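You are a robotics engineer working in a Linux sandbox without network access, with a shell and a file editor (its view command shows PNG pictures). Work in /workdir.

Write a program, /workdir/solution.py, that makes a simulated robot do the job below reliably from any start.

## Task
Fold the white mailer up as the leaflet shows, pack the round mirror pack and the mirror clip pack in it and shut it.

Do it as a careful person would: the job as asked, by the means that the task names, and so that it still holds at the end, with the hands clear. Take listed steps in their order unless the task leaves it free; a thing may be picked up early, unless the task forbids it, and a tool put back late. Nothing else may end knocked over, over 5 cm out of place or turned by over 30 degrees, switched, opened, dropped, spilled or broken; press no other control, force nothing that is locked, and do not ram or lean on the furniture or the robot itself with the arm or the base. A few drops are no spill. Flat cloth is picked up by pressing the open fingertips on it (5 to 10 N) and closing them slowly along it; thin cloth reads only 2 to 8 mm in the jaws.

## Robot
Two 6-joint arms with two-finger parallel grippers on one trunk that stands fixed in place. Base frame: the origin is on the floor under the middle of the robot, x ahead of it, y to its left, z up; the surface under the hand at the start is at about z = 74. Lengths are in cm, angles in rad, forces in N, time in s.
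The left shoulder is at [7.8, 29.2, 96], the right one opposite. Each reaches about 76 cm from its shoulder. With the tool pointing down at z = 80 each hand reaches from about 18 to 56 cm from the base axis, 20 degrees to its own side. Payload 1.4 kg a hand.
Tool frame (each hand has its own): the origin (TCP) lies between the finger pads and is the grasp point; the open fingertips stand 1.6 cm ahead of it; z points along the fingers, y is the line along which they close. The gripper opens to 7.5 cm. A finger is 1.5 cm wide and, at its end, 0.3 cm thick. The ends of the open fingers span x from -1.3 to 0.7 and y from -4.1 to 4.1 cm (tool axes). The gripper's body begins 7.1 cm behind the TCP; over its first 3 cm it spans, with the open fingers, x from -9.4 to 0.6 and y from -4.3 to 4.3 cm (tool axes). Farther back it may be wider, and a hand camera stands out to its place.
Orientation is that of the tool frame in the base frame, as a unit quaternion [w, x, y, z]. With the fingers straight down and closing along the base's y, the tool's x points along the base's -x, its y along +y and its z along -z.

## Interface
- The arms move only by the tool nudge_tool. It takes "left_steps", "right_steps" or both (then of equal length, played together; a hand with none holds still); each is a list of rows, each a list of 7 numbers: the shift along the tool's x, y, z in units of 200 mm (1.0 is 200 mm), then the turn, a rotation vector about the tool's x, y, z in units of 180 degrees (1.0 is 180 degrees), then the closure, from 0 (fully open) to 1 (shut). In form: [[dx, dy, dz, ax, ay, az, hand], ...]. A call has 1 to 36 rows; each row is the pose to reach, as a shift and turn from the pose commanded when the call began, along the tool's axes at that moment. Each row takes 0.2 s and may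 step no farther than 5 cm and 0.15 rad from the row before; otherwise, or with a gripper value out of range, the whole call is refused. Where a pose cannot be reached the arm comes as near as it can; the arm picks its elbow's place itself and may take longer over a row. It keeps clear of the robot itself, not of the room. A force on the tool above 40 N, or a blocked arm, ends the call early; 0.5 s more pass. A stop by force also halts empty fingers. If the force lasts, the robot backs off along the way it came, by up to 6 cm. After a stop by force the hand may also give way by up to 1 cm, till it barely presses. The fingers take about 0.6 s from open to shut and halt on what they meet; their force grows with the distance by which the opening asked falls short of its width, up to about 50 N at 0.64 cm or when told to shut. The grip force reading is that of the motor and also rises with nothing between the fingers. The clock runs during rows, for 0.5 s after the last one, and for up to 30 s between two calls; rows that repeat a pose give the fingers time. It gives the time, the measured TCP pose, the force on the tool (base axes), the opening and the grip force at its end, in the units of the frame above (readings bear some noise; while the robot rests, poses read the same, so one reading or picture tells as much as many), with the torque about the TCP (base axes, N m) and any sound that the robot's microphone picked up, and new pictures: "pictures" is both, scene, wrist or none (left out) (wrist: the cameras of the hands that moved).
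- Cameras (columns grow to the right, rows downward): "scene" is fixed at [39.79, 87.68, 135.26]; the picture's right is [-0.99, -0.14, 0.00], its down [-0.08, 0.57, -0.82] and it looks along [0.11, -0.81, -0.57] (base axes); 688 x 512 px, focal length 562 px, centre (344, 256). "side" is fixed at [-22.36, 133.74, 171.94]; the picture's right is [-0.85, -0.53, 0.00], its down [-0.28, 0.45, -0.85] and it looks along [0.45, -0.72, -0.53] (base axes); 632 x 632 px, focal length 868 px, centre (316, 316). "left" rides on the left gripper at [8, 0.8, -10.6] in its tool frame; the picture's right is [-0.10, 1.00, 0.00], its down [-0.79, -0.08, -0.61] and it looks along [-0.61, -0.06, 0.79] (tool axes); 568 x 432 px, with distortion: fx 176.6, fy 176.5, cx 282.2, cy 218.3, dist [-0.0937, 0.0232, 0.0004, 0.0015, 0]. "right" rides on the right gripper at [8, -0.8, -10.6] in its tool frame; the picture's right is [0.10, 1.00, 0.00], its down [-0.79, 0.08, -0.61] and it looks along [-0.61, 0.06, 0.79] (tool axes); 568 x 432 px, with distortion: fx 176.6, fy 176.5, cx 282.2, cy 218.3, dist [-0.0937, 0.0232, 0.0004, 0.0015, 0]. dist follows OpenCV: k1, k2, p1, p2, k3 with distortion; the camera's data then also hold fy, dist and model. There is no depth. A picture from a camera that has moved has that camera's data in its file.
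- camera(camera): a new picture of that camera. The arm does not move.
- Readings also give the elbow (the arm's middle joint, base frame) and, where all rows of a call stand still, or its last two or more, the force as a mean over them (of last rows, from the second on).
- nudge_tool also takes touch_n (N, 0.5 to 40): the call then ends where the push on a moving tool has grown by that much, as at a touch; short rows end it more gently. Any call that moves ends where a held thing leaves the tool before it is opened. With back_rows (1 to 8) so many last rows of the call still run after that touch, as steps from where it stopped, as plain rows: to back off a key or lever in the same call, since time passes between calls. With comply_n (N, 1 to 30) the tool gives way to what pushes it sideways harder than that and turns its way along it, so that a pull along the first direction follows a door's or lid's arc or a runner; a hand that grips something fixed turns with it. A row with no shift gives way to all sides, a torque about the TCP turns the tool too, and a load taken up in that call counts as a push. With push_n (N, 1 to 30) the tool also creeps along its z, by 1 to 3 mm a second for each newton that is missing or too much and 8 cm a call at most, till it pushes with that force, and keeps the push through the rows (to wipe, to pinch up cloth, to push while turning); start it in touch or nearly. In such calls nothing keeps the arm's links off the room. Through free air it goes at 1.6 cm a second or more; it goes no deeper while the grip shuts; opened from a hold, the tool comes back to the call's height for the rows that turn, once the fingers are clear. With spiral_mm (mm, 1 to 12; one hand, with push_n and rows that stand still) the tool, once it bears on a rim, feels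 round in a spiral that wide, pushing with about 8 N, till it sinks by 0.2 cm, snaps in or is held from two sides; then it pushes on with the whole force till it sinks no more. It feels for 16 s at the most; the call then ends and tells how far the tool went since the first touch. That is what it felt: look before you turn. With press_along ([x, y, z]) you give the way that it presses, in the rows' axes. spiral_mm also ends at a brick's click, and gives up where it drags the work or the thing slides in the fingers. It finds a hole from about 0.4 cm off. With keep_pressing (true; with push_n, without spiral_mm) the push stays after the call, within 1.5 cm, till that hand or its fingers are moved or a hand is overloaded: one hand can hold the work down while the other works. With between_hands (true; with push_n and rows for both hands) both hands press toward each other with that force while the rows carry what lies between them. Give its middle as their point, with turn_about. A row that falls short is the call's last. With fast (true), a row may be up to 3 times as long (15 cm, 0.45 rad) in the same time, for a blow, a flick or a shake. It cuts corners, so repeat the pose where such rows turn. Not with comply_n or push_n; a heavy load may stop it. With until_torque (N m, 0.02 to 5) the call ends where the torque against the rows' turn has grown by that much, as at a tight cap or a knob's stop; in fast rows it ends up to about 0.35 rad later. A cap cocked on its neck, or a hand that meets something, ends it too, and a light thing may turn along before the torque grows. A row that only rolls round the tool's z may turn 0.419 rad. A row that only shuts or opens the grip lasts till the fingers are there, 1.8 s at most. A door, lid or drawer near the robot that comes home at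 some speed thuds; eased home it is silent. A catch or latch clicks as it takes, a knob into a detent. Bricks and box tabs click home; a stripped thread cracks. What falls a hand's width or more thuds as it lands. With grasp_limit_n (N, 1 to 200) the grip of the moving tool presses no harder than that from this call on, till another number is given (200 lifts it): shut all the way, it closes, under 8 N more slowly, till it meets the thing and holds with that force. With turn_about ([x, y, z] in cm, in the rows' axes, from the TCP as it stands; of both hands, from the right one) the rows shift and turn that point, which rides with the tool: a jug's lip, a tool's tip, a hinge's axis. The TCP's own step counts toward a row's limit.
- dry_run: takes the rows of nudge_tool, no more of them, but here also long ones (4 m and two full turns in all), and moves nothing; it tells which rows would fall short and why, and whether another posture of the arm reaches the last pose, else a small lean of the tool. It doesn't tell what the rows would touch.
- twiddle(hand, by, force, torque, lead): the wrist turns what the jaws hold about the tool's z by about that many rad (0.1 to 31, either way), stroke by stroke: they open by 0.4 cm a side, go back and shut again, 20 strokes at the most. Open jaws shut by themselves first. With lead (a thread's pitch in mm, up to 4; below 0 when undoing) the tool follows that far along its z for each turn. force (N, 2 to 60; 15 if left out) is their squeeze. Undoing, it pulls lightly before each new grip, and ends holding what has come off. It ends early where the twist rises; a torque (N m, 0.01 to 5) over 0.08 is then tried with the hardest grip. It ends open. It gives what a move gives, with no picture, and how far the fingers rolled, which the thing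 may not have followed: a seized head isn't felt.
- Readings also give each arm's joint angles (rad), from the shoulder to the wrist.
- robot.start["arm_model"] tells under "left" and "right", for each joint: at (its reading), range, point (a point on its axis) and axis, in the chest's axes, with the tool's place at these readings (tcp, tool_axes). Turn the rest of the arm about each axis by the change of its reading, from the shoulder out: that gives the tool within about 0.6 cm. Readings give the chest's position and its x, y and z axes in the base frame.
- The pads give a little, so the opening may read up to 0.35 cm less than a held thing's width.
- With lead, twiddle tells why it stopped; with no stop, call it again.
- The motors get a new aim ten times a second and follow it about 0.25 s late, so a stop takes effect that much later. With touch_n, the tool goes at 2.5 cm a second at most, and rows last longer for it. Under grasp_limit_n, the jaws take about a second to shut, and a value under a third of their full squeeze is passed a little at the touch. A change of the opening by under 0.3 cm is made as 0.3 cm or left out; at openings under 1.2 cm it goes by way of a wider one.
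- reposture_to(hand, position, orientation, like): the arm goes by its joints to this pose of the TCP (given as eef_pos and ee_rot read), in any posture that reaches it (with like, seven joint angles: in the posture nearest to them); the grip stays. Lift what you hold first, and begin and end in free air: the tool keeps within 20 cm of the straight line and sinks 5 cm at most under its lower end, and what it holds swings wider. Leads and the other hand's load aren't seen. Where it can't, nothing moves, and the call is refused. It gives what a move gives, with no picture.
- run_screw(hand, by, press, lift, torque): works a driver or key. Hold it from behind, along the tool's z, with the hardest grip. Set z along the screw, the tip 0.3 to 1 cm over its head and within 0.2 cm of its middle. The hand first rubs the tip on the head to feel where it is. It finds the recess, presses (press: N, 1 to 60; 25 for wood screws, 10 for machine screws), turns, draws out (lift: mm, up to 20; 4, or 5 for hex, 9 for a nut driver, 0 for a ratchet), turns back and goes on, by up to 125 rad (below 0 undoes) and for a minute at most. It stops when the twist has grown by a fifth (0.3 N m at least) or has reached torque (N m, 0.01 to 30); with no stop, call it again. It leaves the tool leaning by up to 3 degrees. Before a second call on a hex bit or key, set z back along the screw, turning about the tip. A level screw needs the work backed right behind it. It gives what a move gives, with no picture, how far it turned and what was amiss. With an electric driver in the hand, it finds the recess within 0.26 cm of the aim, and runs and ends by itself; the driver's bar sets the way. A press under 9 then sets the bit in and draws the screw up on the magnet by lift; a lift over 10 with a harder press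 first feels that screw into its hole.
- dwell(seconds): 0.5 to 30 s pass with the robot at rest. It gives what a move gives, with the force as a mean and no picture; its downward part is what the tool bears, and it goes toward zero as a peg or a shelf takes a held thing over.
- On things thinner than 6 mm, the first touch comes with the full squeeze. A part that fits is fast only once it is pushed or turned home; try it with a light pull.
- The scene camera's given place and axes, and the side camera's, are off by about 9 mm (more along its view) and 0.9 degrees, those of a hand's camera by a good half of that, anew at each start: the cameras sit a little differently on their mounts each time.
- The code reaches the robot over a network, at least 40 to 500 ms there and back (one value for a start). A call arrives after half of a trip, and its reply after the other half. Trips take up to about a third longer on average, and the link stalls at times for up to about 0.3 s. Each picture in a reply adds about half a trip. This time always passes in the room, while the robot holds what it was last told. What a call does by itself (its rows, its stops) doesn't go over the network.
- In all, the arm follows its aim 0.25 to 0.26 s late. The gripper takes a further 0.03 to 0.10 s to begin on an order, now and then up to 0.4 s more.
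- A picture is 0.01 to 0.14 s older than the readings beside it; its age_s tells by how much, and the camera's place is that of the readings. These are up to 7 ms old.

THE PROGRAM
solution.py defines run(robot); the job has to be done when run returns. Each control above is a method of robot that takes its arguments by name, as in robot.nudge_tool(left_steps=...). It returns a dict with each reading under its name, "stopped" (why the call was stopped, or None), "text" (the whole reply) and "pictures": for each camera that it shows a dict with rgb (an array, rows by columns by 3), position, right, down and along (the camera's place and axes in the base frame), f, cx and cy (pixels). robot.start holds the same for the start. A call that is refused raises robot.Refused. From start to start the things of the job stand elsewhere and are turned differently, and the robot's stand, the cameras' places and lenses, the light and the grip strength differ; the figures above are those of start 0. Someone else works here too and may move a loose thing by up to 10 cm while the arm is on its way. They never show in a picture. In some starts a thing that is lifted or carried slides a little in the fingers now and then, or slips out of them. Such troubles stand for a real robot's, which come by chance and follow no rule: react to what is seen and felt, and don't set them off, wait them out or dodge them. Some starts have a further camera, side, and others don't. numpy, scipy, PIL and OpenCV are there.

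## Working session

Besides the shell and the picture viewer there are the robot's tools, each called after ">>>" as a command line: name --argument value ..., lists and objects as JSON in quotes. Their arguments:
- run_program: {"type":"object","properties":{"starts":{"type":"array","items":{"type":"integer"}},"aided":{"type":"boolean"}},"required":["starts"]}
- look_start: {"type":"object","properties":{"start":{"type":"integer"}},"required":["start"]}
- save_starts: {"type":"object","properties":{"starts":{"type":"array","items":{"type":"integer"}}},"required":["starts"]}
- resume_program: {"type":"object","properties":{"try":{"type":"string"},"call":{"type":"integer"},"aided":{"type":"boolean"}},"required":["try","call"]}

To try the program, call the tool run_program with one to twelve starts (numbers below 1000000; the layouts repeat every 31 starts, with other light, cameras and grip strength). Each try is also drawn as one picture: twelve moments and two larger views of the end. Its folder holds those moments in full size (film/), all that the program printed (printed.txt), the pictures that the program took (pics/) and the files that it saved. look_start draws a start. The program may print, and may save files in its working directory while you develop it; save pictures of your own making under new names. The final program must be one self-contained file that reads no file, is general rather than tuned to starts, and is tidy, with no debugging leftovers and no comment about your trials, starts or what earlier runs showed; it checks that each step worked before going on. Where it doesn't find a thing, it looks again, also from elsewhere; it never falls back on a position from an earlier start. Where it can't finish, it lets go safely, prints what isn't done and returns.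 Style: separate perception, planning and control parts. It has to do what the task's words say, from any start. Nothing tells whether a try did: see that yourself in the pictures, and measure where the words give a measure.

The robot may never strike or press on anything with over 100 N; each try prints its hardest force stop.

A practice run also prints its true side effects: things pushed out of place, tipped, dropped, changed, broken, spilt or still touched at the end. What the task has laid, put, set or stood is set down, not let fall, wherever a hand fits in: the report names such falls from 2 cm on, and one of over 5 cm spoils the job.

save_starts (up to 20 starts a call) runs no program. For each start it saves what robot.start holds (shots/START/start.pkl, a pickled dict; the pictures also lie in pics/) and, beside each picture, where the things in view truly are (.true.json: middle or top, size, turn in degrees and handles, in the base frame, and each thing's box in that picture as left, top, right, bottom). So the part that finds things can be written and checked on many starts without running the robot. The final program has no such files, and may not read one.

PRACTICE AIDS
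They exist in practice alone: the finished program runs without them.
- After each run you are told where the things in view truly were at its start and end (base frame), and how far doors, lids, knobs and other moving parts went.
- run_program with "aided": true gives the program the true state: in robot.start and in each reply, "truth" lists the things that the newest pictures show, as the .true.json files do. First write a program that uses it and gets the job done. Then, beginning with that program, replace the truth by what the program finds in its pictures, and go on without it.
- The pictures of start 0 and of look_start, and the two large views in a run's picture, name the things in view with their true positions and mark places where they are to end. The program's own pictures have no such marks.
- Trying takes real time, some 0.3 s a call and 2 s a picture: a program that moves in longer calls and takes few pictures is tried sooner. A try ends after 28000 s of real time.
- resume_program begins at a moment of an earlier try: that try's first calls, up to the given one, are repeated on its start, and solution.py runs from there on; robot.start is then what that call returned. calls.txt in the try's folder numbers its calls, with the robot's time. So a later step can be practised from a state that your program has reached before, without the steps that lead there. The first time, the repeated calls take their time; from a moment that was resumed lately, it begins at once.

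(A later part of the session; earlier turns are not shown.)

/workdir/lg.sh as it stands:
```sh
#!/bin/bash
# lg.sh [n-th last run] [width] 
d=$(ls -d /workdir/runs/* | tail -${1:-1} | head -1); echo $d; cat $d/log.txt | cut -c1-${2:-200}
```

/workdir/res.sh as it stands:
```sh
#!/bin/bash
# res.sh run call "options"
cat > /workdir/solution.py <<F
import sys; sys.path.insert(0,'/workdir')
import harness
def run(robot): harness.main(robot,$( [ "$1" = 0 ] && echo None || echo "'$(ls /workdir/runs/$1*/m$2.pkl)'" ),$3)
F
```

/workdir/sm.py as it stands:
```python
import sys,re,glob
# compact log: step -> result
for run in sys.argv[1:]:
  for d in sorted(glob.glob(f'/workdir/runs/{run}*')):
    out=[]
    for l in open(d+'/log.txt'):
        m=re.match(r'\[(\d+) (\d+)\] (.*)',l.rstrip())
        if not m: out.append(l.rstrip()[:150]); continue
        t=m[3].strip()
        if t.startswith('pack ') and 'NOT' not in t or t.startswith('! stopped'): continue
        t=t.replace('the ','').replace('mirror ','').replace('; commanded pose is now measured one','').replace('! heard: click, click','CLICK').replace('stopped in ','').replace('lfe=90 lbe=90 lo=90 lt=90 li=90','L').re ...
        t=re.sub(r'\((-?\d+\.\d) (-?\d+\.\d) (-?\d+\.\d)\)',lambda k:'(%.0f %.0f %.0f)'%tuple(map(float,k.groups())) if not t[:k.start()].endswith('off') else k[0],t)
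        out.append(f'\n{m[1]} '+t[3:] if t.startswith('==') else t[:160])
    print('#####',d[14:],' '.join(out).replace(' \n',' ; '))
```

>>> run_program --starts '[0,8,11,13,19,29]' --aided true

```text
start 0: the program ran to its end; ended at 1423 s after 491 calls; force stops 0; side effects: none; picture: runs/116_start0/film.png
truly, at the start (base frame, cm): white mailer middle [41.4, 7.1, 74.1], turned -116.0 degrees; round mirror pack middle [49.8, 44.1, 75.0], turned -132.0 degrees; white mailer inside top [41.8, 7.0, 74.3], turned -116.0 degrees; mirror clip pack middle [52.3, -24.6, 75.0], turned 171.0 degrees; white mailer right wall top middle [33.5, -8.9, 74.1], turned to 0.0 degrees (shut 90.0, open 0.0); white mailer right inner wall middle [31.9, -12.2, 74.1], turned to 0.0 degrees (shut 90.0, open 0.0); white mailer right outer wall middle [35.1, -5.6, 74.1], turned to 0.0 degrees (shut 90.0, open 0.0); white mailer right front ear middle [26.6, -0.6, 74.1], turned to -0.0 degrees (shut 90.0, open 0.0); white mailer right back ear middle [44.3, -9.3, 74.1], turned to 0.0 degrees (shut 90.0, open 0.0); white mailer front wall middle [32.5, 11.6, 74.1], turned to 0.0 degrees (shut 90.0, open 0.0); white mailer left front ear middle [38.5, 23.6, 74.1], turned to -0.0 degrees (shut 90.0, open 0.0); white mailer back wall middle [50.4, 2.7, 74.1], turned to -0.0 degrees (shut 90.0, open 0.0); white mailer right lid wing middle [53.9, -12.7, 74.1], turned to 0.0 degrees (shut 90.0, open 0.0); white mailer left outer wall middle [47.7, 19.9, 74.1], turned to 0.0 degrees (shut 90.0, open 0.0); white mailer left wall top middle [49.3, 23.2, 74.1], turned to 0.0 degrees (shut 90.0, open 0.0); white mailer lid middle [59.2, -1.7, 74.1], turned to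 0.0 degrees (shut 90.0, open 0.0)
truly, at the end (base frame, cm): white mailer middle [41.3, 0.7, 74.1], turned -92.0 degrees; round mirror pack middle [41.7, 43.8, 75.0], turned -109.0 degrees; white mailer inside top [41.7, 0.7, 74.3], turned -92.0 degrees; mirror clip pack middle [37.2, -42.9, 75.0], turned -158.0 degrees; white mailer left wall top middle [41.8, 15.7, 79.7], turned to 44.2 degrees (shut 90.0, open 0.0); white mailer left inner wall middle [41.7, 12.5, 81.0], turned to 67.5 degrees (shut 90.0, open 0.0); white mailer right front ear middle [37.2, -10.1, 77.5], turned to 82.3 degrees (shut 90.0, open 0.0); white mailer left front ear middle [37.8, 11.6, 77.5], turned to 85.4 degrees (shut 90.0, open 0.0); white mailer left outer wall middle [41.7, 13.7, 76.8], turned to 51.4 degrees (shut 90.0, open 0.0); white mailer right lid wing middle [51.1, -11.8, 86.6], turned to 0.0 degrees (shut 90.0, open 0.0); white mailer left lid wing middle [51.0, 12.6, 87.0], turned to 17.9 degrees (shut 90.0, open 0.0); white mailer right inner wall middle [40.8, -20.8, 74.2], turned to -0.1 degrees (shut 90.0, open 0.0); white mailer right wall top middle [40.9, -17.2, 74.2], turned to 0.0 degrees (shut 90.0, open 0.0); white mailer right outer wall middle [41.0, -13.5, 74.2], turned to 0.2 degrees (shut 90.0, open 0.0); white mailer right back ear middle [44.8, -10.3, 77.4], turned to 81.6 degrees (shut 90.0, open 0.0); white mailer left back ear middle [45.3, 11.3, 77.4], turned to 86.9 degrees (shut 90.0, open 0.0)
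truly, parts that move: white mailer right wall top turns from 90 (shut) to 0 (open) degrees: 0 at the start, 0 to 0.4 on the way, 0 at the end; white mailer right inner wall turns from 90 (shut) to 0 (open) degrees: 0 at the start, -0.1 to 0 on the way, -0.1 at the end; white mailer right outer wall turns from 90 (shut) to 0 (open) degrees: 0 at the start, -0.1 to 0.2 on the way, 0.2 at the end; white mailer right front ear turns from 90 (shut) to 0 (open) degrees: -0 at the start, -70.5 to 139.9 on the way, 82.3 at the end; white mailer right back ear turns from 90 (shut) to 0 (open) degrees: 0 at the start, -73.3 to 138.7 on the way, 81.6 at the end; white mailer front wall turns from 90 (shut) to 0 (open) degrees: 0 at the start, 0 to 158.8 on the way, 87.7 at the end; white mailer left front ear turns from 90 (shut) to 0 (open) degrees: -0 at the start, -70.5 to 140.3 on the way, 85.4 at the end; white mailer back wall turns from 90 (shut) to 0 (open) degrees: -0 at the start, -0.1 to 159.6 on the way, 89.6 at the end
Gave up (closing the left wall failed 6 times). Not done: folding the tray, packing, shutting the lid.

start 8: the program ran to its end; ended at 1459 s after 550 calls; force stops 0; side effects: none; picture: runs/116_start8/film.png
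truly, at the start (base frame, cm): white mailer middle [46.3, 6.8, 74.1], turned -51.0 degrees; round mirror pack middle [48.7, 37.5, 75.0], turned -66.0 degrees; white mailer inside top [46.6, 7.1, 74.3], turned -51.0 degrees; mirror clip pack middle [47.0, -31.8, 75.0], turned 175.0 degrees; white mailer front wall middle [38.5, 0.6, 74.1], turned to 0.0 degrees (shut 90.0, open 0.0); white mailer right front ear middle [47.0, -9.9, 74.1], turned to -0.0 degrees (shut 90.0, open 0.0); white mailer left front ear middle [30.1, 11.2, 74.1], turned to -0.0 degrees (shut 90.0, open 0.0); white mailer left inner wall middle [32.8, 23.6, 74.1], turned to 0.0 degrees (shut 90.0, open 0.0); white mailer right outer wall middle [55.2, -4.3, 74.1], turned to 0.0 degrees (shut 90.0, open 0.0); white mailer right wall top middle [57.5, -7.1, 74.1], turned to 0.0 degrees (shut 90.0, open 0.0); white mailer left wall top middle [35.1, 20.8, 74.1], turned to 0.0 degrees (shut 90.0, open 0.0); white mailer right inner wall middle [59.7, -10.0, 74.1], turned to 0.0 degrees (shut 90.0, open 0.0); white mailer left outer wall middle [37.4, 17.9, 74.1], turned to 0.0 degrees (shut 90.0, open 0.0); white mailer left back ear middle [45.6, 23.5, 74.1], turned to 0.0 degrees (shut 90.0, open 0.0); white mailer back wall middle [54.1, 13.1, 74.1], turned to -0.0 degrees (shut 90.0, open 0.0); white mailer right back ear middle [62.4, 2.5, 74.1], turned to 0.0 degrees (shut 90.0, open 0.0)
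truly, at the end (base frame, cm): white mailer back wall middle [38.4, 4.0, 77.5], turned to 91.1 degrees (shut 90.0, open 0.0); white mailer front wall middle [38.3, -9.3, 77.5], turned to 89.2 degrees (shut 90.0, open 0.0); white mailer tuck flap middle [38.3, -9.0, 77.4], turned to 88.7 degrees (shut 90.0, open 0.0); white mailer left back ear middle [27.9, 1.0, 77.3], turned to 89.6 degrees (shut 90.0, open 0.0); white mailer left front ear middle [27.8, -6.3, 77.4], turned to 89.6 degrees (shut 90.0, open 0.0); white mailer left wall top middle [27.8, -2.6, 80.8], turned to 92.2 degrees (shut 90.0, open 0.0); white mailer lid middle [38.4, -2.6, 80.6], turned to 90.9 degrees (shut 90.0, open 0.0); white mailer left lid wing middle [29.1, -2.6, 78.1], turned to 98.9 degrees (shut 90.0, open 0.0); white mailer left inner wall middle [28.2, -2.6, 77.5], turned to 87.2 degrees (shut 90.0, open 0.0); white mailer left outer wall middle [27.5, -2.6, 77.5], turned to 89.6 degrees (shut 90.0, open 0.0); white mailer right wall top middle [48.9, -2.7, 80.8], turned to 92.8 degrees (shut 90.0, open 0.0); white mailer right lid wing middle [47.7, -2.7, 78.1], turned to 99.4 degrees (shut 90.0, open 0.0); white mailer right inner wall middle [48.5, -2.7, 77.5], turned to 86.6 degrees (shut 90.0, open 0.0); white mailer right outer wall middle [49.2, -2.7, 77.5], turned to 89.6 degrees (shut 90.0, open 0.0)
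truly, parts that move: white mailer front wall turns from 90 (shut) to 0 (open) degrees: 0 at the start, 0 to 158.8 on the way, 89.2 at the end; white mailer right front ear turns from 90 (shut) to 0 (open) degrees: -0 at the start, -70.7 to 137.2 on the way, 89.6 at the end; white mailer left front ear turns from 90 (shut) to 0 (open) degrees: -0 at the start, -70.7 to 142 on the way, 89.6 at the end; white mailer left inner wall turns from 90 (shut) to 0 (open) degrees: 0 at the start, -0.1 to 104.2 on the way, 87.2 at the end; white mailer right outer wall turns from 90 (shut) to 0 (open) degrees: 0 at the start, -0.1 to 90.4 on the way, 89.6 at the end; white mailer right wall top turns from 90 (shut) to 0 (open) degrees: 0 at the start, -1.1 to 99.5 on the way, 92.8 at the end; white mailer left wall top turns from 90 (shut) to 0 (open) degrees: 0 at the start, -1.1 to 99.2 on the way, 92.2 at the end; white mailer right inner wall turns from 90 (shut) to 0 (open) degrees: 0 at the start, -0.1 to 107.8 on the way, 86.6 at the end
The mailer is folded, packed and shut.

start 11: the program ran to its end; ended at 1554 s after 529 calls; force stops 0; side effects: none; picture: runs/116_start11/film.png
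truly, at the start (base frame, cm): white mailer middle [38.7, 13.8, 74.1], turned -112.0 degrees; round mirror pack middle [39.7, 42.5, 75.0], turned -114.0 degrees; white mailer inside top [39.1, 13.6, 74.3], turned -112.0 degrees; mirror clip pack middle [39.1, -27.9, 75.0], turned 146.0 degrees; white mailer left front ear middle [34.6, 30.0, 74.1], turned to -0.0 degrees (shut 90.0, open 0.0); white mailer front wall middle [29.5, 17.5, 74.1], turned to 0.0 degrees (shut 90.0, open 0.0); white mailer left outer wall middle [44.0, 27.0, 74.1], turned to 0.0 degrees (shut 90.0, open 0.0); white mailer left wall top middle [45.4, 30.4, 74.1], turned to 0.0 degrees (shut 90.0, open 0.0); white mailer left inner wall middle [46.8, 33.8, 74.1], turned to 0.0 degrees (shut 90.0, open 0.0); white mailer right front ear middle [24.5, 5.0, 74.1], turned to -0.0 degrees (shut 90.0, open 0.0); white mailer left back ear middle [52.9, 22.6, 74.1], turned to 0.0 degrees (shut 90.0, open 0.0); white mailer back wall middle [48.0, 10.1, 74.1], turned to -0.0 degrees (shut 90.0, open 0.0); white mailer right outer wall middle [33.4, 0.6, 74.1], turned to 0.0 degrees (shut 90.0, open 0.0); white mailer right inner wall middle [30.7, -6.2, 74.1], turned to 0.0 degrees (shut 90.0, open 0.0); white mailer right wall top middle [32.1, -2.8, 74.1], turned to 0.0 degrees (shut 90.0, open 0.0); white mailer right back ear middle [42.9, -2.4, 74.1], turned to 0.0 degrees (shut 90.0, open 0.0)
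truly, at the end (base frame, cm): white mailer middle [39.3, -3.8, 74.1], turned -2.0 degrees; white mailer front wall middle [39.0, -10.5, 77.5], turned to 89.2 degrees (shut 90.0, open 0.0); white mailer tuck flap middle [39.0, -10.2, 77.4], turned to 88.7 degrees (shut 90.0, open 0.0); white mailer back wall middle [39.6, 2.8, 77.5], turned to 91.1 degrees (shut 90.0, open 0.0); white mailer left front ear middle [28.6, -7.0, 77.4], turned to 89.6 degrees (shut 90.0, open 0.0); white mailer left wall top middle [28.8, -3.3, 80.8], turned to 92.0 degrees (shut 90.0, open 0.0); white mailer lid middle [39.3, -3.7, 80.6], turned to 90.9 degrees (shut 90.0, open 0.0); white mailer left lid wing middle [30.1, -3.4, 78.1], turned to 100.5 degrees (shut 90.0, open 0.0); white mailer left inner wall middle [29.2, -3.3, 77.5], turned to 87.4 degrees (shut 90.0, open 0.0); white mailer left outer wall middle [28.5, -3.3, 77.5], turned to 89.6 degrees (shut 90.0, open 0.0); white mailer right wall top middle [49.8, -4.2, 80.9], turned to 82.5 degrees (shut 90.0, open 0.0); white mailer right inner wall middle [49.4, -4.2, 77.6], turned to 96.9 degrees (shut 90.0, open 0.0); white mailer right outer wall middle [50.1, -4.2, 77.5], turned to 89.6 degrees (shut 90.0, open 0.0)
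truly, parts that move: white mailer left front ear turns from 90 (shut) to 0 (open) degrees: -0 at the start, -66.5 to 141 on the way, 89.6 at the end; white mailer front wall turns from 90 (shut) to 0 (open) degrees: 0 at the start, 0 to 157.5 on the way, 89.2 at the end; white mailer left outer wall turns from 90 (shut) to 0 (open) degrees: 0 at the start, -0.1 to 90.6 on the way, 89.6 at the end; white mailer left wall top turns from 90 (shut) to 0 (open) degrees: 0 at the start, -1.3 to 99.3 on the way, 92 at the end; white mailer left inner wall turns from 90 (shut) to 0 (open) degrees: 0 at the start, 0 to 107.8 on the way, 87.4 at the end; white mailer right front ear turns from 90 (shut) to 0 (open) degrees: -0 at the start, -66.5 to 137.3 on the way, 89.6 at the end; white mailer left back ear turns from 90 (shut) to 0 (open) degrees: 0 at the start, -71.5 to 140.4 on the way, 89.6 at the end; white mailer back wall turns from 90 (shut) to 0 (open) degrees: -0 at the start, -0.1 to 159.1 on the way, 91.1 at the end
Trouble with packing the round mirror pack: the round mirror pack is not in the jaws, which are 0.0 cm apart
The mailer is folded, packed and shut.

start 13: the program ran to its end; ended at 1662 s after 548 calls; force stops 0; side effects: none; picture: runs/116_start13/film.png
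truly, at the start (base frame, cm): white mailer middle [41.3, 3.9, 74.1], turned -77.0 degrees; round mirror pack middle [49.8, 40.0, 75.0], turned 142.0 degrees; white mailer inside top [41.7, 4.0, 74.3], turned -77.0 degrees; mirror clip pack middle [52.8, -28.4, 75.0], turned 158.0 degrees; white mailer left front ear middle [28.7, 14.9, 74.1], turned to -0.0 degrees (shut 90.0, open 0.0); white mailer left outer wall middle [38.2, 17.7, 74.1], turned to 0.0 degrees (shut 90.0, open 0.0); white mailer left wall top middle [37.4, 21.3, 74.1], turned to 0.0 degrees (shut 90.0, open 0.0); white mailer left inner wall middle [36.6, 24.9, 74.1], turned to 0.0 degrees (shut 90.0, open 0.0); white mailer front wall middle [31.6, 1.7, 74.1], turned to 0.0 degrees (shut 90.0, open 0.0); white mailer left back ear middle [48.0, 19.2, 74.1], turned to 0.0 degrees (shut 90.0, open 0.0); white mailer back wall middle [51.1, 6.1, 74.1], turned to -0.0 degrees (shut 90.0, open 0.0); white mailer right front ear middle [34.6, -11.5, 74.1], turned to -0.0 degrees (shut 90.0, open 0.0); white mailer left lid wing middle [58.1, 20.2, 74.1], turned to 0.0 degrees (shut 90.0, open 0.0); white mailer right outer wall middle [44.4, -10.0, 74.1], turned to 0.0 degrees (shut 90.0, open 0.0); white mailer lid middle [60.6, 8.2, 74.1], turned to 0.0 degrees (shut 90.0, open 0.0); white mailer right inner wall middle [46.0, -17.1, 74.1], turned to 0.0 degrees (shut 90.0, open 0.0)
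truly, at the end (base frame, cm): white mailer middle [37.6, -3.1, 74.1], turned 0.0 degrees; white mailer front wall middle [37.6, -9.8, 77.5], turned to 89.3 degrees (shut 90.0, open 0.0); white mailer tuck flap middle [37.6, -9.5, 77.4], turned to 88.7 degrees (shut 90.0, open 0.0); white mailer back wall middle [37.6, 3.5, 77.5], turned to 91.1 degrees (shut 90.0, open 0.0); white mailer left front ear middle [27.1, -6.7, 77.4], turned to 89.6 degrees (shut 90.0, open 0.0); white mailer left back ear middle [27.1, 0.5, 77.3], turned to 89.6 degrees (shut 90.0, open 0.0); white mailer left wall top middle [27.1, -3.0, 80.8], turned to 91.4 degrees (shut 90.0, open 0.0); white mailer lid middle [37.6, -3.1, 80.6], turned to 90.9 degrees (shut 90.0, open 0.0); white mailer left lid wing middle [28.2, -3.0, 78.1], turned to 97.5 degrees (shut 90.0, open 0.0); white mailer left inner wall middle [27.5, -3.0, 77.5], turned to 88.0 degrees (shut 90.0, open 0.0); white mailer left outer wall middle [26.7, -3.0, 77.5], turned to 89.6 degrees (shut 90.0, open 0.0); white mailer right wall top middle [48.1, -3.2, 80.8], turned to 91.4 degrees (shut 90.0, open 0.0); white mailer right lid wing middle [46.8, -3.2, 78.2], turned to 102.3 degrees (shut 90.0, open 0.0); white mailer right inner wall middle [47.7, -3.2, 77.5], turned to 88.0 degrees (shut 90.0, open 0.0); white mailer right outer wall middle [48.4, -3.2, 77.5], turned to 89.6 degrees (shut 90.0, open 0.0)
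truly, parts that move: white mailer left front ear turns from 90 (shut) to 0 (open) degrees: -0 at the start, -71.2 to 139 on the way, 89.6 at the end; white mailer left outer wall turns from 90 (shut) to 0 (open) degrees: 0 at the start, -0.1 to 90.6 on the way, 89.6 at the end; white mailer left wall top turns from 90 (shut) to 0 (open) degrees: 0 at the start, -0.9 to 99.2 on the way, 91.4 at the end; white mailer left inner wall turns from 90 (shut) to 0 (open) degrees: 0 at the start, -0.1 to 109.6 on the way, 88 at the end; white mailer front wall turns from 90 (shut) to 0 (open) degrees: 0 at the start, 0 to 159 on the way, 89.3 at the end; white mailer left back ear turns from 90 (shut) to 0 (open) degrees: 0 at the start, -70.3 to 140.9 on the way, 89.6 at the end; white mailer back wall turns from 90 (shut) to 0 (open) degrees: -0 at the start, -0.1 to 158.7 on the way, 91.1 at the end; white mailer right front ear turns from 90 (shut) to 0 (open) degrees: -0 at the start, -71.2 to 136.9 on the way, 89.6 at the end
The mailer is folded, packed and shut.

start 19: the program ran to its end; ended at 1621 s after 542 calls; force stops 1, the hardest at 40 N; side effects: none; picture: runs/116_start19/film.png
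truly, at the start (base frame, cm): white mailer middle [43.1, 15.4, 74.1], turned -99.0 degrees; round mirror pack middle [46.7, 51.3, 75.0], turned 85.0 degrees; white mailer inside top [43.5, 15.4, 74.3], turned -99.0 degrees; mirror clip pack middle [50.6, -23.0, 75.0], turned 53.0 degrees; white mailer left front ear middle [35.3, 30.3, 74.1], turned to -0.0 degrees (shut 90.0, open 0.0); white mailer left outer wall middle [45.2, 29.5, 74.1], turned to 0.0 degrees (shut 90.0, open 0.0); white mailer left wall top middle [45.7, 33.1, 74.1], turned to 0.0 degrees (shut 90.0, open 0.0); white mailer left inner wall middle [46.3, 36.7, 74.1], turned to 0.0 degrees (shut 90.0, open 0.0); white mailer front wall middle [33.2, 16.9, 74.1], turned to 0.0 degrees (shut 90.0, open 0.0); white mailer left back ear middle [54.8, 27.3, 74.1], turned to 0.0 degrees (shut 90.0, open 0.0); white mailer back wall middle [53.0, 13.9, 74.1], turned to -0.0 degrees (shut 90.0, open 0.0); white mailer right front ear middle [31.3, 3.6, 74.1], turned to -0.0 degrees (shut 90.0, open 0.0); white mailer right outer wall middle [40.9, 1.4, 74.1], turned to 0.0 degrees (shut 90.0, open 0.0); white mailer left lid wing middle [64.6, 24.5, 74.1], turned to 0.0 degrees (shut 90.0, open 0.0); white mailer right wall top middle [40.4, -2.2, 74.1], turned to 0.0 degrees (shut 90.0, open 0.0); white mailer lid middle [62.7, 12.5, 74.1], turned to 0.0 degrees (shut 90.0, open 0.0)
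truly, at the end (base frame, cm): white mailer middle [38.6, -3.9, 74.1], turned -2.0 degrees; white mailer front wall middle [38.4, -10.6, 77.5], turned to 89.3 degrees (shut 90.0, open 0.0); white mailer tuck flap middle [38.4, -10.3, 77.4], turned to 88.7 degrees (shut 90.0, open 0.0); white mailer back wall middle [38.8, 2.7, 77.5], turned to 91.1 degrees (shut 90.0, open 0.0); white mailer left front ear middle [27.9, -7.2, 77.4], turned to 89.6 degrees (shut 90.0, open 0.0); white mailer left back ear middle [28.2, 0.0, 77.3], turned to 89.6 degrees (shut 90.0, open 0.0); white mailer left wall top middle [28.1, -3.6, 80.8], turned to 92.1 degrees (shut 90.0, open 0.0); white mailer lid middle [38.6, -3.8, 80.6], turned to 90.9 degrees (shut 90.0, open 0.0); white mailer left lid wing middle [29.4, -3.6, 78.2], turned to 102.9 degrees (shut 90.0, open 0.0); white mailer left inner wall middle [28.4, -3.6, 77.5], turned to 87.3 degrees (shut 90.0, open 0.0); white mailer left outer wall middle [27.7, -3.5, 77.5], turned to 89.6 degrees (shut 90.0, open 0.0); white mailer right wall top middle [49.1, -4.2, 80.8], turned to 92.4 degrees (shut 90.0, open 0.0); white mailer right inner wall middle [48.7, -4.2, 77.5], turned to 86.9 degrees (shut 90.0, open 0.0); white mailer right outer wall middle [49.4, -4.2, 77.5], turned to 89.6 degrees (shut 90.0, open 0.0)
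truly, parts that move: white mailer left front ear turns from 90 (shut) to 0 (open) degrees: -0 at the start, -69.3 to 141.7 on the way, 89.6 at the end; white mailer left outer wall turns from 90 (shut) to 0 (open) degrees: 0 at the start, -0.1 to 90.8 on the way, 89.6 at the end; white mailer left wall top turns from 90 (shut) to 0 (open) degrees: 0 at the start, -1.2 to 96.6 on the way, 92.1 at the end; white mailer left inner wall turns from 90 (shut) to 0 (open) degrees: 0 at the start, -0.1 to 109.6 on the way, 87.3 at the end; white mailer front wall turns from 90 (shut) to 0 (open) degrees: 0 at the start, 0 to 158.4 on the way, 89.3 at the end; white mailer left back ear turns from 90 (shut) to 0 (open) degrees: 0 at the start, -72.9 to 141.9 on the way, 89.6 at the end; white mailer back wall turns from 90 (shut) to 0 (open) degrees: -0 at the start, -0.1 to 159.5 on the way, 91.1 at the end; white mailer right front ear turns from 90 (shut) to 0 (open) degrees: -0 at the start, -69.3 to 136.1 on the way, 89.6 at the end
Trouble with closing the right wall: stopped in row 16 (right hand): the force on the tool passed its limit at 40 N (the readings are from after the stop)
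The mailer is folded, packed and shut.

start 29: the program ran to its end; ended at 1601 s after 589 calls; force stops 1, the hardest at 40 N; side effects: none; picture: runs/116_start29/film.png
truly, at the start (base frame, cm): white mailer middle [42.8, 12.0, 74.1], turned -104.0 degrees; round mirror pack middle [51.4, 42.0, 75.0], turned -107.0 degrees; white mailer inside top [43.1, 11.9, 74.3], turned -104.0 degrees; mirror clip pack middle [47.1, -28.0, 75.0], turned 125.0 degrees; white mailer right front ear middle [29.9, 1.2, 74.1], turned to -0.0 degrees (shut 90.0, open 0.0); white mailer right inner wall middle [37.6, -8.9, 74.1], turned to 0.0 degrees (shut 90.0, open 0.0); white mailer right wall top middle [38.5, -5.4, 74.1], turned to 0.0 degrees (shut 90.0, open 0.0); white mailer right outer wall middle [39.4, -1.8, 74.1], turned to 0.0 degrees (shut 90.0, open 0.0); white mailer front wall middle [33.1, 14.4, 74.1], turned to 0.0 degrees (shut 90.0, open 0.0); white mailer right back ear middle [49.1, -3.5, 74.1], turned to 0.0 degrees (shut 90.0, open 0.0); white mailer left front ear middle [36.4, 27.4, 74.1], turned to -0.0 degrees (shut 90.0, open 0.0); white mailer left inner wall middle [47.9, 32.9, 74.1], turned to 0.0 degrees (shut 90.0, open 0.0); white mailer back wall middle [52.5, 9.6, 74.1], turned to -0.0 degrees (shut 90.0, open 0.0); white mailer left wall top middle [47.0, 29.4, 74.1], turned to 0.0 degrees (shut 90.0, open 0.0); white mailer right lid wing middle [59.2, -4.7, 74.1], turned to 0.0 degrees (shut 90.0, open 0.0); white mailer left outer wall middle [46.1, 25.8, 74.1], turned to 0.0 degrees (shut 90.0, open 0.0)
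truly, at the end (base frame, cm): white mailer front wall middle [37.2, -9.8, 77.5], turned to 89.2 degrees (shut 90.0, open 0.0); white mailer tuck flap middle [37.2, -9.5, 77.4], turned to 88.7 degrees (shut 90.0, open 0.0); white mailer back wall middle [37.4, 3.5, 77.5], turned to 91.1 degrees (shut 90.0, open 0.0); white mailer left front ear middle [26.7, -6.6, 77.4], turned to 89.6 degrees (shut 90.0, open 0.0); white mailer left back ear middle [26.8, 0.7, 77.3], turned to 89.6 degrees (shut 90.0, open 0.0); white mailer left wall top middle [26.8, -2.9, 80.8], turned to 91.4 degrees (shut 90.0, open 0.0); white mailer lid middle [37.3, -3.0, 80.6], turned to 90.9 degrees (shut 90.0, open 0.0); white mailer left lid wing middle [28.0, -2.9, 78.1], turned to 98.7 degrees (shut 90.0, open 0.0); white mailer left inner wall middle [27.2, -2.9, 77.5], turned to 88.0 degrees (shut 90.0, open 0.0); white mailer left outer wall middle [26.5, -2.9, 77.5], turned to 89.6 degrees (shut 90.0, open 0.0); white mailer right wall top middle [47.8, -3.2, 80.8], turned to 91.8 degrees (shut 90.0, open 0.0); white mailer right inner wall middle [47.4, -3.2, 77.5], turned to 87.6 degrees (shut 90.0, open 0.0); white mailer right outer wall middle [48.2, -3.2, 77.5], turned to 89.6 degrees (shut 90.0, open 0.0)
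truly, parts that move: white mailer right front ear turns from 90 (shut) to 0 (open) degrees: -0 at the start, -72.4 to 137.4 on the way, 89.6 at the end; white mailer right inner wall turns from 90 (shut) to 0 (open) degrees: 0 at the start, -0.1 to 107.2 on the way, 87.6 at the end; white mailer right wall top turns from 90 (shut) to 0 (open) degrees: 0 at the start, -1.1 to 99.5 on the way, 91.8 at the end; white mailer right outer wall turns from 90 (shut) to 0 (open) degrees: 0 at the start, -0.1 to 90.4 on the way, 89.6 at the end; white mailer front wall turns from 90 (shut) to 0 (open) degrees: 0 at the start, 0 to 159.4 on the way, 89.2 at the end; white mailer right back ear turns from 90 (shut) to 0 (open) degrees: 0 at the start, -73.5 to 141 on the way, 89.6 at the end; white mailer left front ear turns from 90 (shut) to 0 (open) degrees: -0 at the start, -72.4 to 141.2 on the way, 89.6 at the end; white mailer left inner wall turns from 90 (shut) to 0 (open) degrees: 0 at the start, -0.1 to 110.1 on the way, 88 at the end
Trouble with raising the front wall: stopped in row 28 (right hand): the force on the tool passed its limit at 40 N (the readings are from after the stop)
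The mailer is folded, packed and shut.
```

```bash
cd /workdir; python sm.py 116
```

```text
##### 116_start0 calibration 17 median 0.15 p75 0.17 max 0.30 last 0.15 lines [15. 26.] [14.5 25.5] SURVEY (41 7 -27)  z 74.00 edge 25.8 true (41 7 -26)  71s ; 47 moving round pack aside ; 64 moving clip pack aside (41 7 -27) ; 83 mv back (37 7 -15) ; 98 mv back 1 (36 7 -9) ; 109 mv back 2 (35 7 -5) ; 120 mv back 3 (34 6 -2) ; 128 lifting a wing (34 6 -3) lw=19 ; 140 raising back wall (34 6 -2) b=90 l=-28 lbe=-39 lw=15 rbe=-40 ; 155 mv front (40 3 -1) b=86 ; 167 mv front 1 (41 3 0) ; 176 lifting front wall (41 3 1) f=9 ; 188 raising front wall (42 3 -1) f=95 lfe=-40 rfe=-41 ; 201 mv tray (40 0 0) f=89 ; 211 easing front wall (40 0 -0) f=86 ; 219 folding left front ear (40 0 -0) f=82 lfe=84 ; 229 folding left back ear (40 0 -0) lbe=83 ; 240 folding right front ear (40 0 -0) rfe=84 ; 250 folding right back ear (40 0 -0) b=78 rbe=82 ; 261 lifting left wall (40 0 -0) li=11 ; 273 raising left wall (40 0 -0) lo=50 lt=3 li=17 ; 284 righting back wall (40 0 1) b=90 lo=28 ; 294 raising left wall 1 (40 0 0) b=86 lo=50 ; 305 righting front wall (40 -0 1) f=89 lo=38 ; 315 closing left wall (40 -0 1) lfe=88 lo=51 lt=56 li=55 ; 336 closing left wall 1 (40 -0 1) ; 356 closing left wall 2 (40 -0 1) ; 376 closing left wall 3 (40 -0 0) ; 396 righting front wall 1 (41 -0 -0) li=54 ; 406 righting front wall 2 (41 -0 -1) ; 416 righting front wall 3 (42 -0 -1) ; 427 mv tray (40 0 -0) ; 437 righting front wall 4 (41 0 -2) ; 447 closing left wall 4 (41 0 -2) b=92 lbe=85 lw=16 li=58 ; 467 closing left wall 5 (41 0 -2) ; 487 closing left wall 6 PRINT Gave up (closing left wall failed 6 times). Not done: folding tray, packing, shutting lid. END
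##### 116_start11 calibration 17 median 0.14 p75 0.20 max 0.41 last 0.12 lines [16.] [14.5] SURVEY (38 14 -22)  z 74.00 edge 15.2 true (39 14 -22)  73s ; 47 moving round pack aside ; 64 moving clip pack aside (38 14 -22) ; 83 mv back (35 8 -5) ; 95 mv back 1 (34 7 -2) ; 103 lifting a wing (34 6 -2) lw=19 ; 115 raising back wall ! left hand out of reach, approached as far as arm can: row 1 (row 1: arm can't take that pose from this posture; short by 0.0 cm and 0.07 rad) (34 7 0) b=87 l=-28 lbe=-39 lw=14 rbe=-40 ; 132 mv front (40 2 0) ; 144 lifting front wall (40 2 0) f=14 ; 160 raising front wall (40 2 -0) f=94 lfe=-38 rfe=-38 ; 172 easing front wall (40 1 -0) f=86 ; 180 folding left front ear (40 1 -0) f=82 lfe=84 ; 190 folding left back ear (40 1 -0) lbe=84 ; 201 folding right front ear (40 2 -0) rfe=83 ; 211 folding right back ear (40 2 -0) b=78 rbe=85 ; 222 lifting left wall (40 2 -0) li=12 ; 234 raising left wall (40 2 -0) lo=50 li=21 ; 245 righting back wall (40 1 0) b=91 lo=39 ; 255 righting front wall (40 1 0) f=89 ; 265 closing left wall CLICK (40 1 0) L ; 286 lifting right wall (40 2 0) ri=11 ; 300 raising right wall (40 2 0) ro=51 ri=19 ; 311 closing right wall STOP row 4 (right hand): held thing left tool CLICK (40 1 0) R ; 335 pressing side walls home (40 1 0) ; 347 packing round pack PRINT Trouble with packing round pack: round pack is not in jaws, which are 0.0 cm apart (40 1 0) ; 366 packing round pack 1 (40 1 0) ; 387 packing clip pack (40 1 0) (40 1 0) ; 409 creasing left wing (41 1 -1) l=-21 lw=59 ; 424 folding left wing (41 1 -5) lw=101 ; 434 creasing right wing (41 1 -5) rw=57 | TRUE tk=0 ; 449 folding right wing (42 1 1) rw=103 | TRUE tk=0 ; 460 mv tuck (42 -2 18) ; 470 creasing tuck flap (42 -2 18) l=-18 tk=57 ; 486 mv shut (38 -2 89) tk=61 | TRUE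 tk=56 ; 496 lowering lid (38 -3 88) l=18 tk=56 ; 508 shutting lid (38 -4 88) l=88 tk=87 PRINT The mailer is folded, packed and shut. END
##### 116_start13 calibration 17 median 0.14 p75 0.18 max 0.43 last 0.14 lines [16.5 27. ] [16.5 27.5] SURVEY (42 4 12)  z 74.03 edge 27.2 true (41 4 13)  70s ; 47 moving round pack aside ; 64 moving clip pack aside (42 4 12) ; 83 mv back (36 6 4) ; 96 mv back 1 (35 6 1) ; 105 lifting a wing (35 6 1) lw=18 ; 117 raising back wall (35 6 4) b=87 l=-30 lbe=-40 lw=10 rbe=-38 ; 132 mv front (42 5 2) ; 145 lifting front wall (42 5 2) f=16 ; 161 raising front wall (42 5 2) f=95 lfe=-41 rfe=-41 ; 174 mv tray (40 0 0) f=90 ; 184 easing front wall (40 0 0) f=86 ; 192 folding left front ear (40 0 0) f=83 lfe=83 ; 202 folding left back ear (40 0 0) lbe=86 ; 213 folding right front ear (40 0 0) rfe=83 ; 223 folding right back ear (40 0 0) b=78 rbe=83 ; 234 lifting left wall (40 1 0) li=14 ; 246 raising left wall (40 0 0) lo=50 lt=3 li=18 ; 257 righting back wall (40 0 1) b=90 lo=39 li=15 ; 267 righting front wall (40 0 1) f=88 ; 277 closing left wall CLICK (40 0 1) L ; 298 lifting right wall (40 0 2) ri=10 ; 310 raising right wall (40 0 2) rfe=85 ro=50 ri=20 ; 321 closing right wall CLICK (40 -0 1) R ; 342 pressing side walls home (40 -0 2) ; 354 packing round pack (40 -0 1) ; 375 packing clip pack (40 -0 1) (40 -0 2) ; 397 creasing left wing (40 -0 1) l=-20 lw=59 ; 412 folding left wing (41 -1 -4) lw=99 ; 422 creasing right wing (41 -1 -4) rw=57 ; 437 folding right wing (42 0 3) l=-25 rw=70 ; 447 folding right wing 1 (43 1 9) l=-21 rw=86 ; 458 mv lid flaps (41 0 1) ; 468 folding right wing 2 (42 1 6) l=-19 rw=104 ; 479 mv tuck (42 -2 19) ; 489 creasing tuck flap (42 -2 18) tk=57 ; 505 mv shut (38 -2 90) rw=108 | TRUE rw=103 ; 515 lowering lid (38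 -3 89) l=13 | TRUE rw=103 ; 527 shutting lid (38 -3 89) l=87 tk=89 | TRUE rw=102 PRINT The mailer is folded, packed and shut. END
##### 116_start19 calibration 17 median 0.16 p75 0.25 max 0.35 last 0.16 lines [15.5 26.5] [15.  26.5] SURVEY (42 16 -7)  z 74.04 edge 26.5 true (43 15 -9)  73s ; 50 moving clip pack aside (43 16 -7) ; 69 mv back (36 9 -2) ; 82 mv back 1 (35 7 -1) ; 91 lifting a wing (35 7 -1) lw=21 ; 103 raising back wall (34 7 1) b=88 l=-29 lbe=-39 lw=15 rbe=-41 ; 117 mv front (41 4 -0) b=85 rfe=0 ; 129 mv front 1 (42 4 0) ; 138 lifting front wall (42 4 0) f=7 ; 152 raising front wall (43 4 -3) f=95 lfe=-39 rfe=-40 ; 165 mv tray (40 0 0) f=90 ; 175 easing front wall (40 0 0) f=85 ; 183 folding left front ear (40 -0 -0) lfe=85 ; 193 folding left back ear (40 -0 -0) lbe=85 ; 204 folding right front ear (40 0 0) rfe=82 ; 214 folding right back ear (40 0 0) b=79 rbe=82 ; 225 lifting left wall (40 0 -0) li=9 ; 237 raising left wall (40 -0 -0) lo=50 lt=3 li=18 ; 248 righting back wall (40 -0 1) b=91 lo=38 ; 258 righting front wall (41 -0 2) f=89 ; 268 closing left wall STOP row 9 (left hand): held thing left tool CLICK (41 -0 1) l=-34 L ; 292 lifting right wall (41 -0 1) ri=8 ; 306 raising right wall (41 -0 1) rfe=85 ro=50 ri=19 ; 317 closing right wall STOP row 4 (right hand): held thing left tool CLICK STOP row 16 (right hand): force on tool passed its limit at 40 N  PRINT Trouble with closing right wall: row 16 (right hand): force on tool passed its limit at 40 N  (41 -0 1) R ; 345 pressing side walls home (41 -0 1) ; 357 packing round pack (41 -0 1) ; 378 packing clip pack (41 -0 1) (41 -0 1) ; 400 creasing left wing (41 -0 0) l=-20 lw=59 ; 415 folding left wing (42 -1 -6) lw=83 ; 427 mv lid flaps (41 -0 -1) ; 437 folding left wing 1 (42 -1 -6) lw=105 ; 447 creasing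 right wing (42 -1 -5) rw=57 ; 462 folding right wing (43 -0 -0) rw=100 ; 473 mv tuck (42 -2 19) ; 483 creasing tuck flap (42 -2 19) l=-18 tk=57 ; 499 mv shut (38 -2 90) tk=60 ; 509 lowering lid (38 -3 88) l=14 ; 521 shutting lid (38 -4 90) l=88 tk=87 PRINT The mailer is folded, packed and shut. END
##### 116_start29 calibration 17 median 0.12 p75 0.16 max 0.31 last 0.16 lines [15.5 27.5] [16.5 27.5] SURVEY (44 12 -14)  z 74.01 edge 27.5 true (43 12 -14)  65s ; 47 moving round pack aside ; 64 moving clip pack aside (44 12 -14) ; 83 mv back (37 8 -6) ; 99 mv back 1 (35 7 -3) ; 108 lifting a wing (35 7 -3) lw=19 ; 120 raising back wall (35 7 -1) b=87 l=-29 lbe=-38 lw=15 rbe=-40 ; 135 mv front (42 5 -1) ; 146 mv front 1 (43 5 0) ; 154 lifting front wall (43 5 0) f=15 ; 166 raising front wall STOP row 28 (right hand): force on tool passed its limit at 40 N  PRINT Trouble with raising front wall: row 28 (right hand): force on tool passed its limit at 40 N  (46 5 -11) f=73 lfe=-7 rfe=-5 ; 183 mv sweep (44 4 -1) rbe=-38 ; 193 raising front wall 1 (44 4 -1) f=96 lfe=-41 rfe=-42 ; 206 mv tray (40 0 -0) f=91 ; 216 easing front wall (40 -0 -0) f=85 ; 224 folding left front ear (40 -0 -0) lfe=84 ; 234 folding left back ear (40 -0 -0) lbe=85 ; 245 folding right front ear (40 -0 -0) f=80 rfe=83 ; 255 folding right back ear (40 0 -0) b=81 rbe=84 ; 266 lifting left wall (40 0 -0) li=9 ; 278 raising left wall (40 -0 -0) lo=49 lt=3 li=19 ; 289 righting back wall (40 -0 -0) b=90 lo=38 li=16 ; 299 righting front wall (40 -0 -0) f=89 ; 309 closing left wall (40 -0 -0) b=86 lo=90 lt=90 li=90 | TRUE lfe=90 lbe=90 ; 330 closing left wall 1 CLICK (40 0 -1) b=90 lfe=90 lbe=90 ; 350 lifting right wall (40 -0 -0) ri=8 ; 362 raising right wall (40 0 -0) rfe=87 ro=50 ri=19 ; 373 closing right wall STOP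 row 4 (right hand): held thing left tool CLICK (40 -0 -1) R ; 397 pressing side walls home (40 -0 -1) ; 409 packing round pack (40 -0 -1) ; 430 packing clip pack pack NOT SEEN true [40.74 -3.84 75.31] 90.0 0 pack NOT SEEN true [40.74 -3.84 75.31] 90.0 0 (40 -0 -1) (40 -0 -1) ; 457 creasing left wing (41 -0 -2) l=-20 lw=59 ; 472 folding left wing (41 -1 -7) lw=100 ; 484 mv lid flaps (41 0 -1) ; 494 creasing right wing (41 -0 -1) rw=57 ; 509 folding right wing (41 0 4) rw=101 | TRUE off(0.2 0.3 0.2) ; 520 mv tuck (42 -2 19) ; 530 creasing tuck flap (42 -2 19) l=-18 tk=57 ; 546 mv shut (38 -3 90) rw=105 | TRUE rw=100 ; 556 lowering lid (38 -3 89) l=17 tk=54 ; 568 shutting lid (38 -3 89) l=91 tk=86 PRINT The mailer is folded, packed and shut. END
##### 116_start8 calibration 17 median 0.12 p75 0.19 max 0.28 last 0.13 lines [14.5 26.5] [15.5 26.5] SURVEY (46 6 38)  z 74.01 edge 26.5 true (46 7 39)  72s ; 47 moving round pack aside ; 64 moving clip pack aside (46 6 38) ; 83 mv back (39 6 17) ; 101 mv back 1 (37 6 11) ; 114 mv back 2 (35 6 5) ; 124 mv back 3 (35 6 2) ; 132 lifting a wing (35 6 2) lw=17 ; 144 raising back wall (34 6 4) b=87 l=-29 lbe=-39 lw=15 rbe=-38 ; 159 mv front (41 4 2) ; 171 mv front 1 (42 4 0) ; 179 lifting front wall (42 4 0) f=14 ; 191 raising front wall (42 4 -0) f=95 lfe=-40 rfe=-40 ; 204 mv tray (40 0 -0) f=89 ; 214 easing front wall (40 0 -0) f=85 ; 222 folding left front ear (40 0 -0) lfe=85 ; 232 folding left back ear (40 0 -0) lbe=85 ; 243 folding right front ear (40 0 -0) rfe=83 ; 253 folding right back ear (40 0 -0) b=82 rbe=83 ; 264 lifting left wall (40 0 -0) li=9 ; 276 raising left wall (40 0 -0) lo=49 lt=3 li=20 ; 287 righting back wall (40 -0 -0) b=91 lo=39 li=16 ; 297 righting front wall (40 -0 -0) f=90 ; 307 closing left wall CLICK (40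 -0 -0) L ; 328 lifting right wall (40 -0 0) ri=12 ; 340 raising right wall (40 -0 0) rfe=88 ro=50 ri=20 ; 351 closing right wall STOP row 4 (right hand): held thing left tool CLICK (40 -0 -0) rbe=90 ro=90 rt=90 ri=90 ; 375 pressing side walls home (41 -0 -0) ; 387 packing round pack (40 -0 -0) ; 408 packing clip pack (40 -0 -0) (40 -0 -0) ; 430 creasing left wing (41 -0 -1) l=-20 lw=73 | TRUE lw=58 ; 445 folding left wing (41 -1 -6) lw=100 ; 455 creasing right wing (42 -1 -6) rw=57 ; 470 folding right wing (42 -0 -0) rw=101 ; 481 mv tuck (42 -2 18) ; 491 creasing tuck flap (42 -2 18) l=-17 tk=57 ; 507 mv shut (38 -3 89) tk=59 rw=106 | TRUE rw=100 ; 517 lowering lid (38 -3 88) l=18 tk=54 ; 529 shutting lid (38 -3 89) l=87 tk=88 | TRUE rw=99 PRINT The mailer is folded, packed and shut. END
```

```bash
cd /workdir; ls runs | tail -8; ./res.sh 116_start0 315 "steps=1,verbose='closing',deep=('side','scene'),split=4,no_look=True,skip=True"; cat solution.py
```

```text
114_start17
115_start17
116_start0
116_start11
116_start13
116_start19
116_start29
116_start8
import sys; sys.path.insert(0,'/workdir')
import harness
def run(robot): harness.main(robot,'/workdir/runs/116_start0/m315.pkl',steps=1,verbose='closing',deep=('side','scene'),split=4,no_look=True,skip=True)
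```

>>> resume_program --try "116_start0" --call 315 --aided true

```text
start 0: the program ran to its end; ended at 1001 s after 64 calls; force stops 0; side effects: none; picture: runs/117_start0/film.png
truly, at the start (base frame, cm): white mailer middle [41.4, 7.1, 74.1], turned -116.0 degrees; round mirror pack middle [49.8, 44.1, 75.0], turned -132.0 degrees; white mailer inside top [41.8, 7.0, 74.3], turned -116.0 degrees; mirror clip pack middle [52.3, -24.6, 75.0], turned 171.0 degrees; white mailer right wall top middle [33.5, -8.9, 74.1], turned to 0.0 degrees (shut 90.0, open 0.0); white mailer right inner wall middle [31.9, -12.2, 74.1], turned to 0.0 degrees (shut 90.0, open 0.0); white mailer right outer wall middle [35.1, -5.6, 74.1], turned to 0.0 degrees (shut 90.0, open 0.0); white mailer right front ear middle [26.6, -0.6, 74.1], turned to -0.0 degrees (shut 90.0, open 0.0); white mailer right back ear middle [44.3, -9.3, 74.1], turned to 0.0 degrees (shut 90.0, open 0.0); white mailer front wall middle [32.5, 11.6, 74.1], turned to 0.0 degrees (shut 90.0, open 0.0); white mailer left front ear middle [38.5, 23.6, 74.1], turned to -0.0 degrees (shut 90.0, open 0.0); white mailer back wall middle [50.4, 2.7, 74.1], turned to -0.0 degrees (shut 90.0, open 0.0); white mailer right lid wing middle [53.9, -12.7, 74.1], turned to 0.0 degrees (shut 90.0, open 0.0); white mailer left outer wall middle [47.7, 19.9, 74.1], turned to 0.0 degrees (shut 90.0, open 0.0); white mailer left wall top middle [49.3, 23.2, 74.1], turned to 0.0 degrees (shut 90.0, open 0.0); white mailer lid middle [59.2, -1.7, 74.1], turned to 0.0 degrees (shut 90.0, open 0.0)
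truly, at the end (base frame, cm): white mailer middle [40.9, 0.2, 74.1], turned -89.0 degrees; round mirror pack middle [41.7, 43.8, 75.0], turned -109.0 degrees; white mailer inside top [41.3, 0.2, 74.3], turned -89.0 degrees; mirror clip pack middle [37.2, -42.9, 75.0], turned -158.0 degrees; white mailer left wall top middle [40.7, 10.7, 80.9], turned to 80.4 degrees (shut 90.0, open 0.0); white mailer left inner wall middle [40.7, 10.3, 77.7], turned to 98.9 degrees (shut 90.0, open 0.0); white mailer left outer wall middle [40.6, 11.0, 77.5], turned to 89.6 degrees (shut 90.0, open 0.0); white mailer left front ear middle [36.9, 10.6, 77.4], turned to 89.6 degrees (shut 90.0, open 0.0); white mailer right back ear middle [45.0, -10.7, 77.5], turned to 82.0 degrees (shut 90.0, open 0.0); white mailer right front ear middle [37.4, -10.8, 77.4], turned to 82.7 degrees (shut 90.0, open 0.0); white mailer left back ear middle [44.4, 10.7, 77.5], turned to 89.6 degrees (shut 90.0, open 0.0); white mailer left lid wing middle [50.6, 12.5, 86.8], turned to 16.5 degrees (shut 90.0, open 0.0); white mailer back wall middle [47.7, 0.3, 77.5], turned to 87.5 degrees (shut 90.0, open 0.0); white mailer lid middle [51.4, 0.4, 86.3], turned to -30.5 degrees (shut 90.0, open 0.0); white mailer front wall middle [34.2, 0.0, 77.5], turned to 88.6 degrees (shut 90.0, open 0.0); white mailer right lid wing middle [51.7, -11.8, 86.4], turned to 0.0 degrees (shut 90.0, open 0.0)
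truly, parts that move: white mailer right wall top turns from 90 (shut) to 0 (open) degrees: 0 at the start, 0 to 0.4 on the way, 0.1 at the end; white mailer right inner wall turns from 90 (shut) to 0 (open) degrees: 0 at the start, -0.1 to 0 on the way, -0.1 at the end; white mailer right outer wall turns from 90 (shut) to 0 (open) degrees: 0 at the start, -0.1 to 0.2 on the way, 0.2 at the end; white mailer right front ear turns from 90 (shut) to 0 (open) degrees: -0 at the start, -70.5 to 139.9 on the way, 82.7 at the end; white mailer right back ear turns from 90 (shut) to 0 (open) degrees: 0 at the start, -73.3 to 138.7 on the way, 82 at the end; white mailer front wall turns from 90 (shut) to 0 (open) degrees: 0 at the start, 0 to 158.8 on the way, 88.6 at the end; white mailer left front ear turns from 90 (shut) to 0 (open) degrees: -0 at the start, -70.5 to 140.3 on the way, 89.6 at the end; white mailer back wall turns from 90 (shut) to 0 (open) degrees: -0 at the start, -0.1 to 159.6 on the way, 87.5 at the end
```

```bash
cd /workdir; ./lg.sh 1 190
```

```text
/workdir/runs/117_start0
[315 906] == closing the left wall 
[318 914]     . r [-0.3 -5.1  0.2] err [-0.3 -0.1  0.2] F [ 1.  1. 18.] o 0.0 >>  
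[321 919]     . l [-0.1 21.3  3.2] err [ 0.1 -0.1  0.1] F [1. 1. 3.] o 5.49 (r [-0.3 -5.1  0.2] [ 0. -0. 20.] ) >>  
[324 924]     . l [-0.2 15.4  7.1] err [-0.  -0.6  0.3] F [ 4.  2. -2.] o 5.49 (r [-0.3 -5.1  0.2] [-0.  0. 19.] ) >>  f=89 b=83 lfe=88 lbe=86 lo=71
[327 928]     . l [-0.4 11.5  7.4] err [-0.1 -0.5  0.2] F [ 2.  4. -2.] o 6.08 (r [-0.3 -5.1  0.2] [ 1.  1. 20.] ) >>  lfe=90 lbe=90 lo=90 lt=11 li=29
[330 931]     . l [-0.5  9.9  7.1] err [-0.3 -1.2  0.4] rot [-3.  0. -1.] F [-5.  4.  3.] o 6.36 (r [-0.3 -5.1  0.2] [ 0. -0. 20.] ) >>  lt=27 li=35
[333 934]     . l [-0.5  9.2  6.2] err [-0.3 -1.   0.1] rot [-2.  0. -1.] F [-5.  3.  4.] o 6.38 (r [-0.3 -5.1  0.2] [ 1. -0. 20.] ) >>  lt=45
[336 937]     . l [-0.6  8.5  5.5] err [-0.2 -0.3 -0.2] F [-3.  5.  3.] o 5.24 (r [-0.3 -5.2  0.2] [ 0. -1. 20.] ) >>  lt=59 li=40
[339 939]     . l [-0.5  8.5  4.6] err [-0.1  0.3  0.4] F [-6.  8.  6.] o 4.79 (r [-0.3 -5.2  0.2] [ 1.  1. 20.] ) >>  lt=72 li=49
[340 942]   ! stopped in row 3 (left hand): the held thing left the tool; the commanded pose is now the measured one
[340 942]   STOP stopped in row 3 (left hand): the held thing left the tool; the commanded pose is now the measured one
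[343 944]     . l [-0.4  9.1  3.4] err [0.  0.2 0.5] F [-0.  1. -0.] o 3.67 (r [-0.3 -5.2  0.2] [-0. -0. 19.] ) >>  b=84 lw=17 lt=84 li=58
[344 947]   ! stopped in row 5 (left hand): the held thing left the tool; the commanded pose is now the measured one
[344 947]   STOP stopped in row 5 (left hand): the held thing left the tool; the commanded pose is now the measured one
[347 948]     . l [-0.3  9.8  3. ] err [ 0.2 -0.1  0.5] F [-0.  0. -1.] o 2.27 (r [-0.3 -5.2  0.2] [ 0.  1. 19.] ) >>  lo=89 lt=92 li=70
[351 960]     . l [-0.2  9.4  1.3] err [ 0.1 -0.7  0.4] F [-0.  0.  4.] o 3.36 (r [-0.3 -5.2  0.2] [ 0. -0. 21.] ) >>  lw=9 lt=91 li=67
[354 966]     . l [-0.1 10.5  1.3] err [ 0.2 -0.   0.4] F [ 7. -4.  0.] o 0.87 (r [-0.3 -5.2  0.2] [ 1.  0. 20.] ) >>  b=84 lw=12 lo=90 lt=69 li=111 l=-30
[358 971]     . l [-0.3 10.9  1.1] err [0.  0.4 0.2] F [ 2. -6. 10.] o 0.92 (r [-0.3 -5.2  0.2] [-0.  0. 20.] ) >>  lt=71 li=110
[361 973]     . l [-0.6 11.2  0.4] err [-0.3  0.7 -0.5] F [ 0. -4.  7.] o 1.29 (r [-0.3 -5.2  0.2] [ 1.  1. 19.] ) >>  lt=75 li=105
[364 978]     . l [-0.6 11.2  0.3] err [-0.3  0.7 -0.1] F [-1. -4. 20.] o 1.29 (r [-0.2 -5.2  0.2] [ 1.  0. 20.] ) >>  lt=77 li=104
[367 983]     . l [-0.2 10.   9.6] err [-0.2 -0.2  0.1] F [-2.  2. -3.] o 2.97 (r [-0.2 -5.2  0.2] [-0. -0. 20.] ) >>  lw=16 li=102 l=-31
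[370 988]     . l [-0.2  9.9  9.8] err [-0.2 -0.3  0.3] F [-1.  1. -2.] o 0.0 (r [-0.2 -5.2  0.2] [-0.  1. 20.] ) >>  
[371 993]   ! heard: click, click
[373 993]     . l [-1.5  9.4  3.8] err [-1.5 -0.8 -3.3] rot [-1.  3.  0.] F [ 1. -3.  7.] o 0.0 (r [-0.2 -5.2  0.2] [ 1.  0. 21.] ) >>  b=87 lt=80 li=99
[376 996]     . l [-0.5  9.3 11.3] err [-0.5 -0.9  0.2] rot [-2.  0.  0.] F [-0. -0. -2.] o 0.0 (r [-0.2 -5.2  0.2] [-1. -0. 20.] ) >>  b=88
[379 1000]     . r [ 0.  -4.5 10.1] err [0.  0.5 0.1] F [-2. -1. -2.] o 0.0 >>  
[379 1000] END
```

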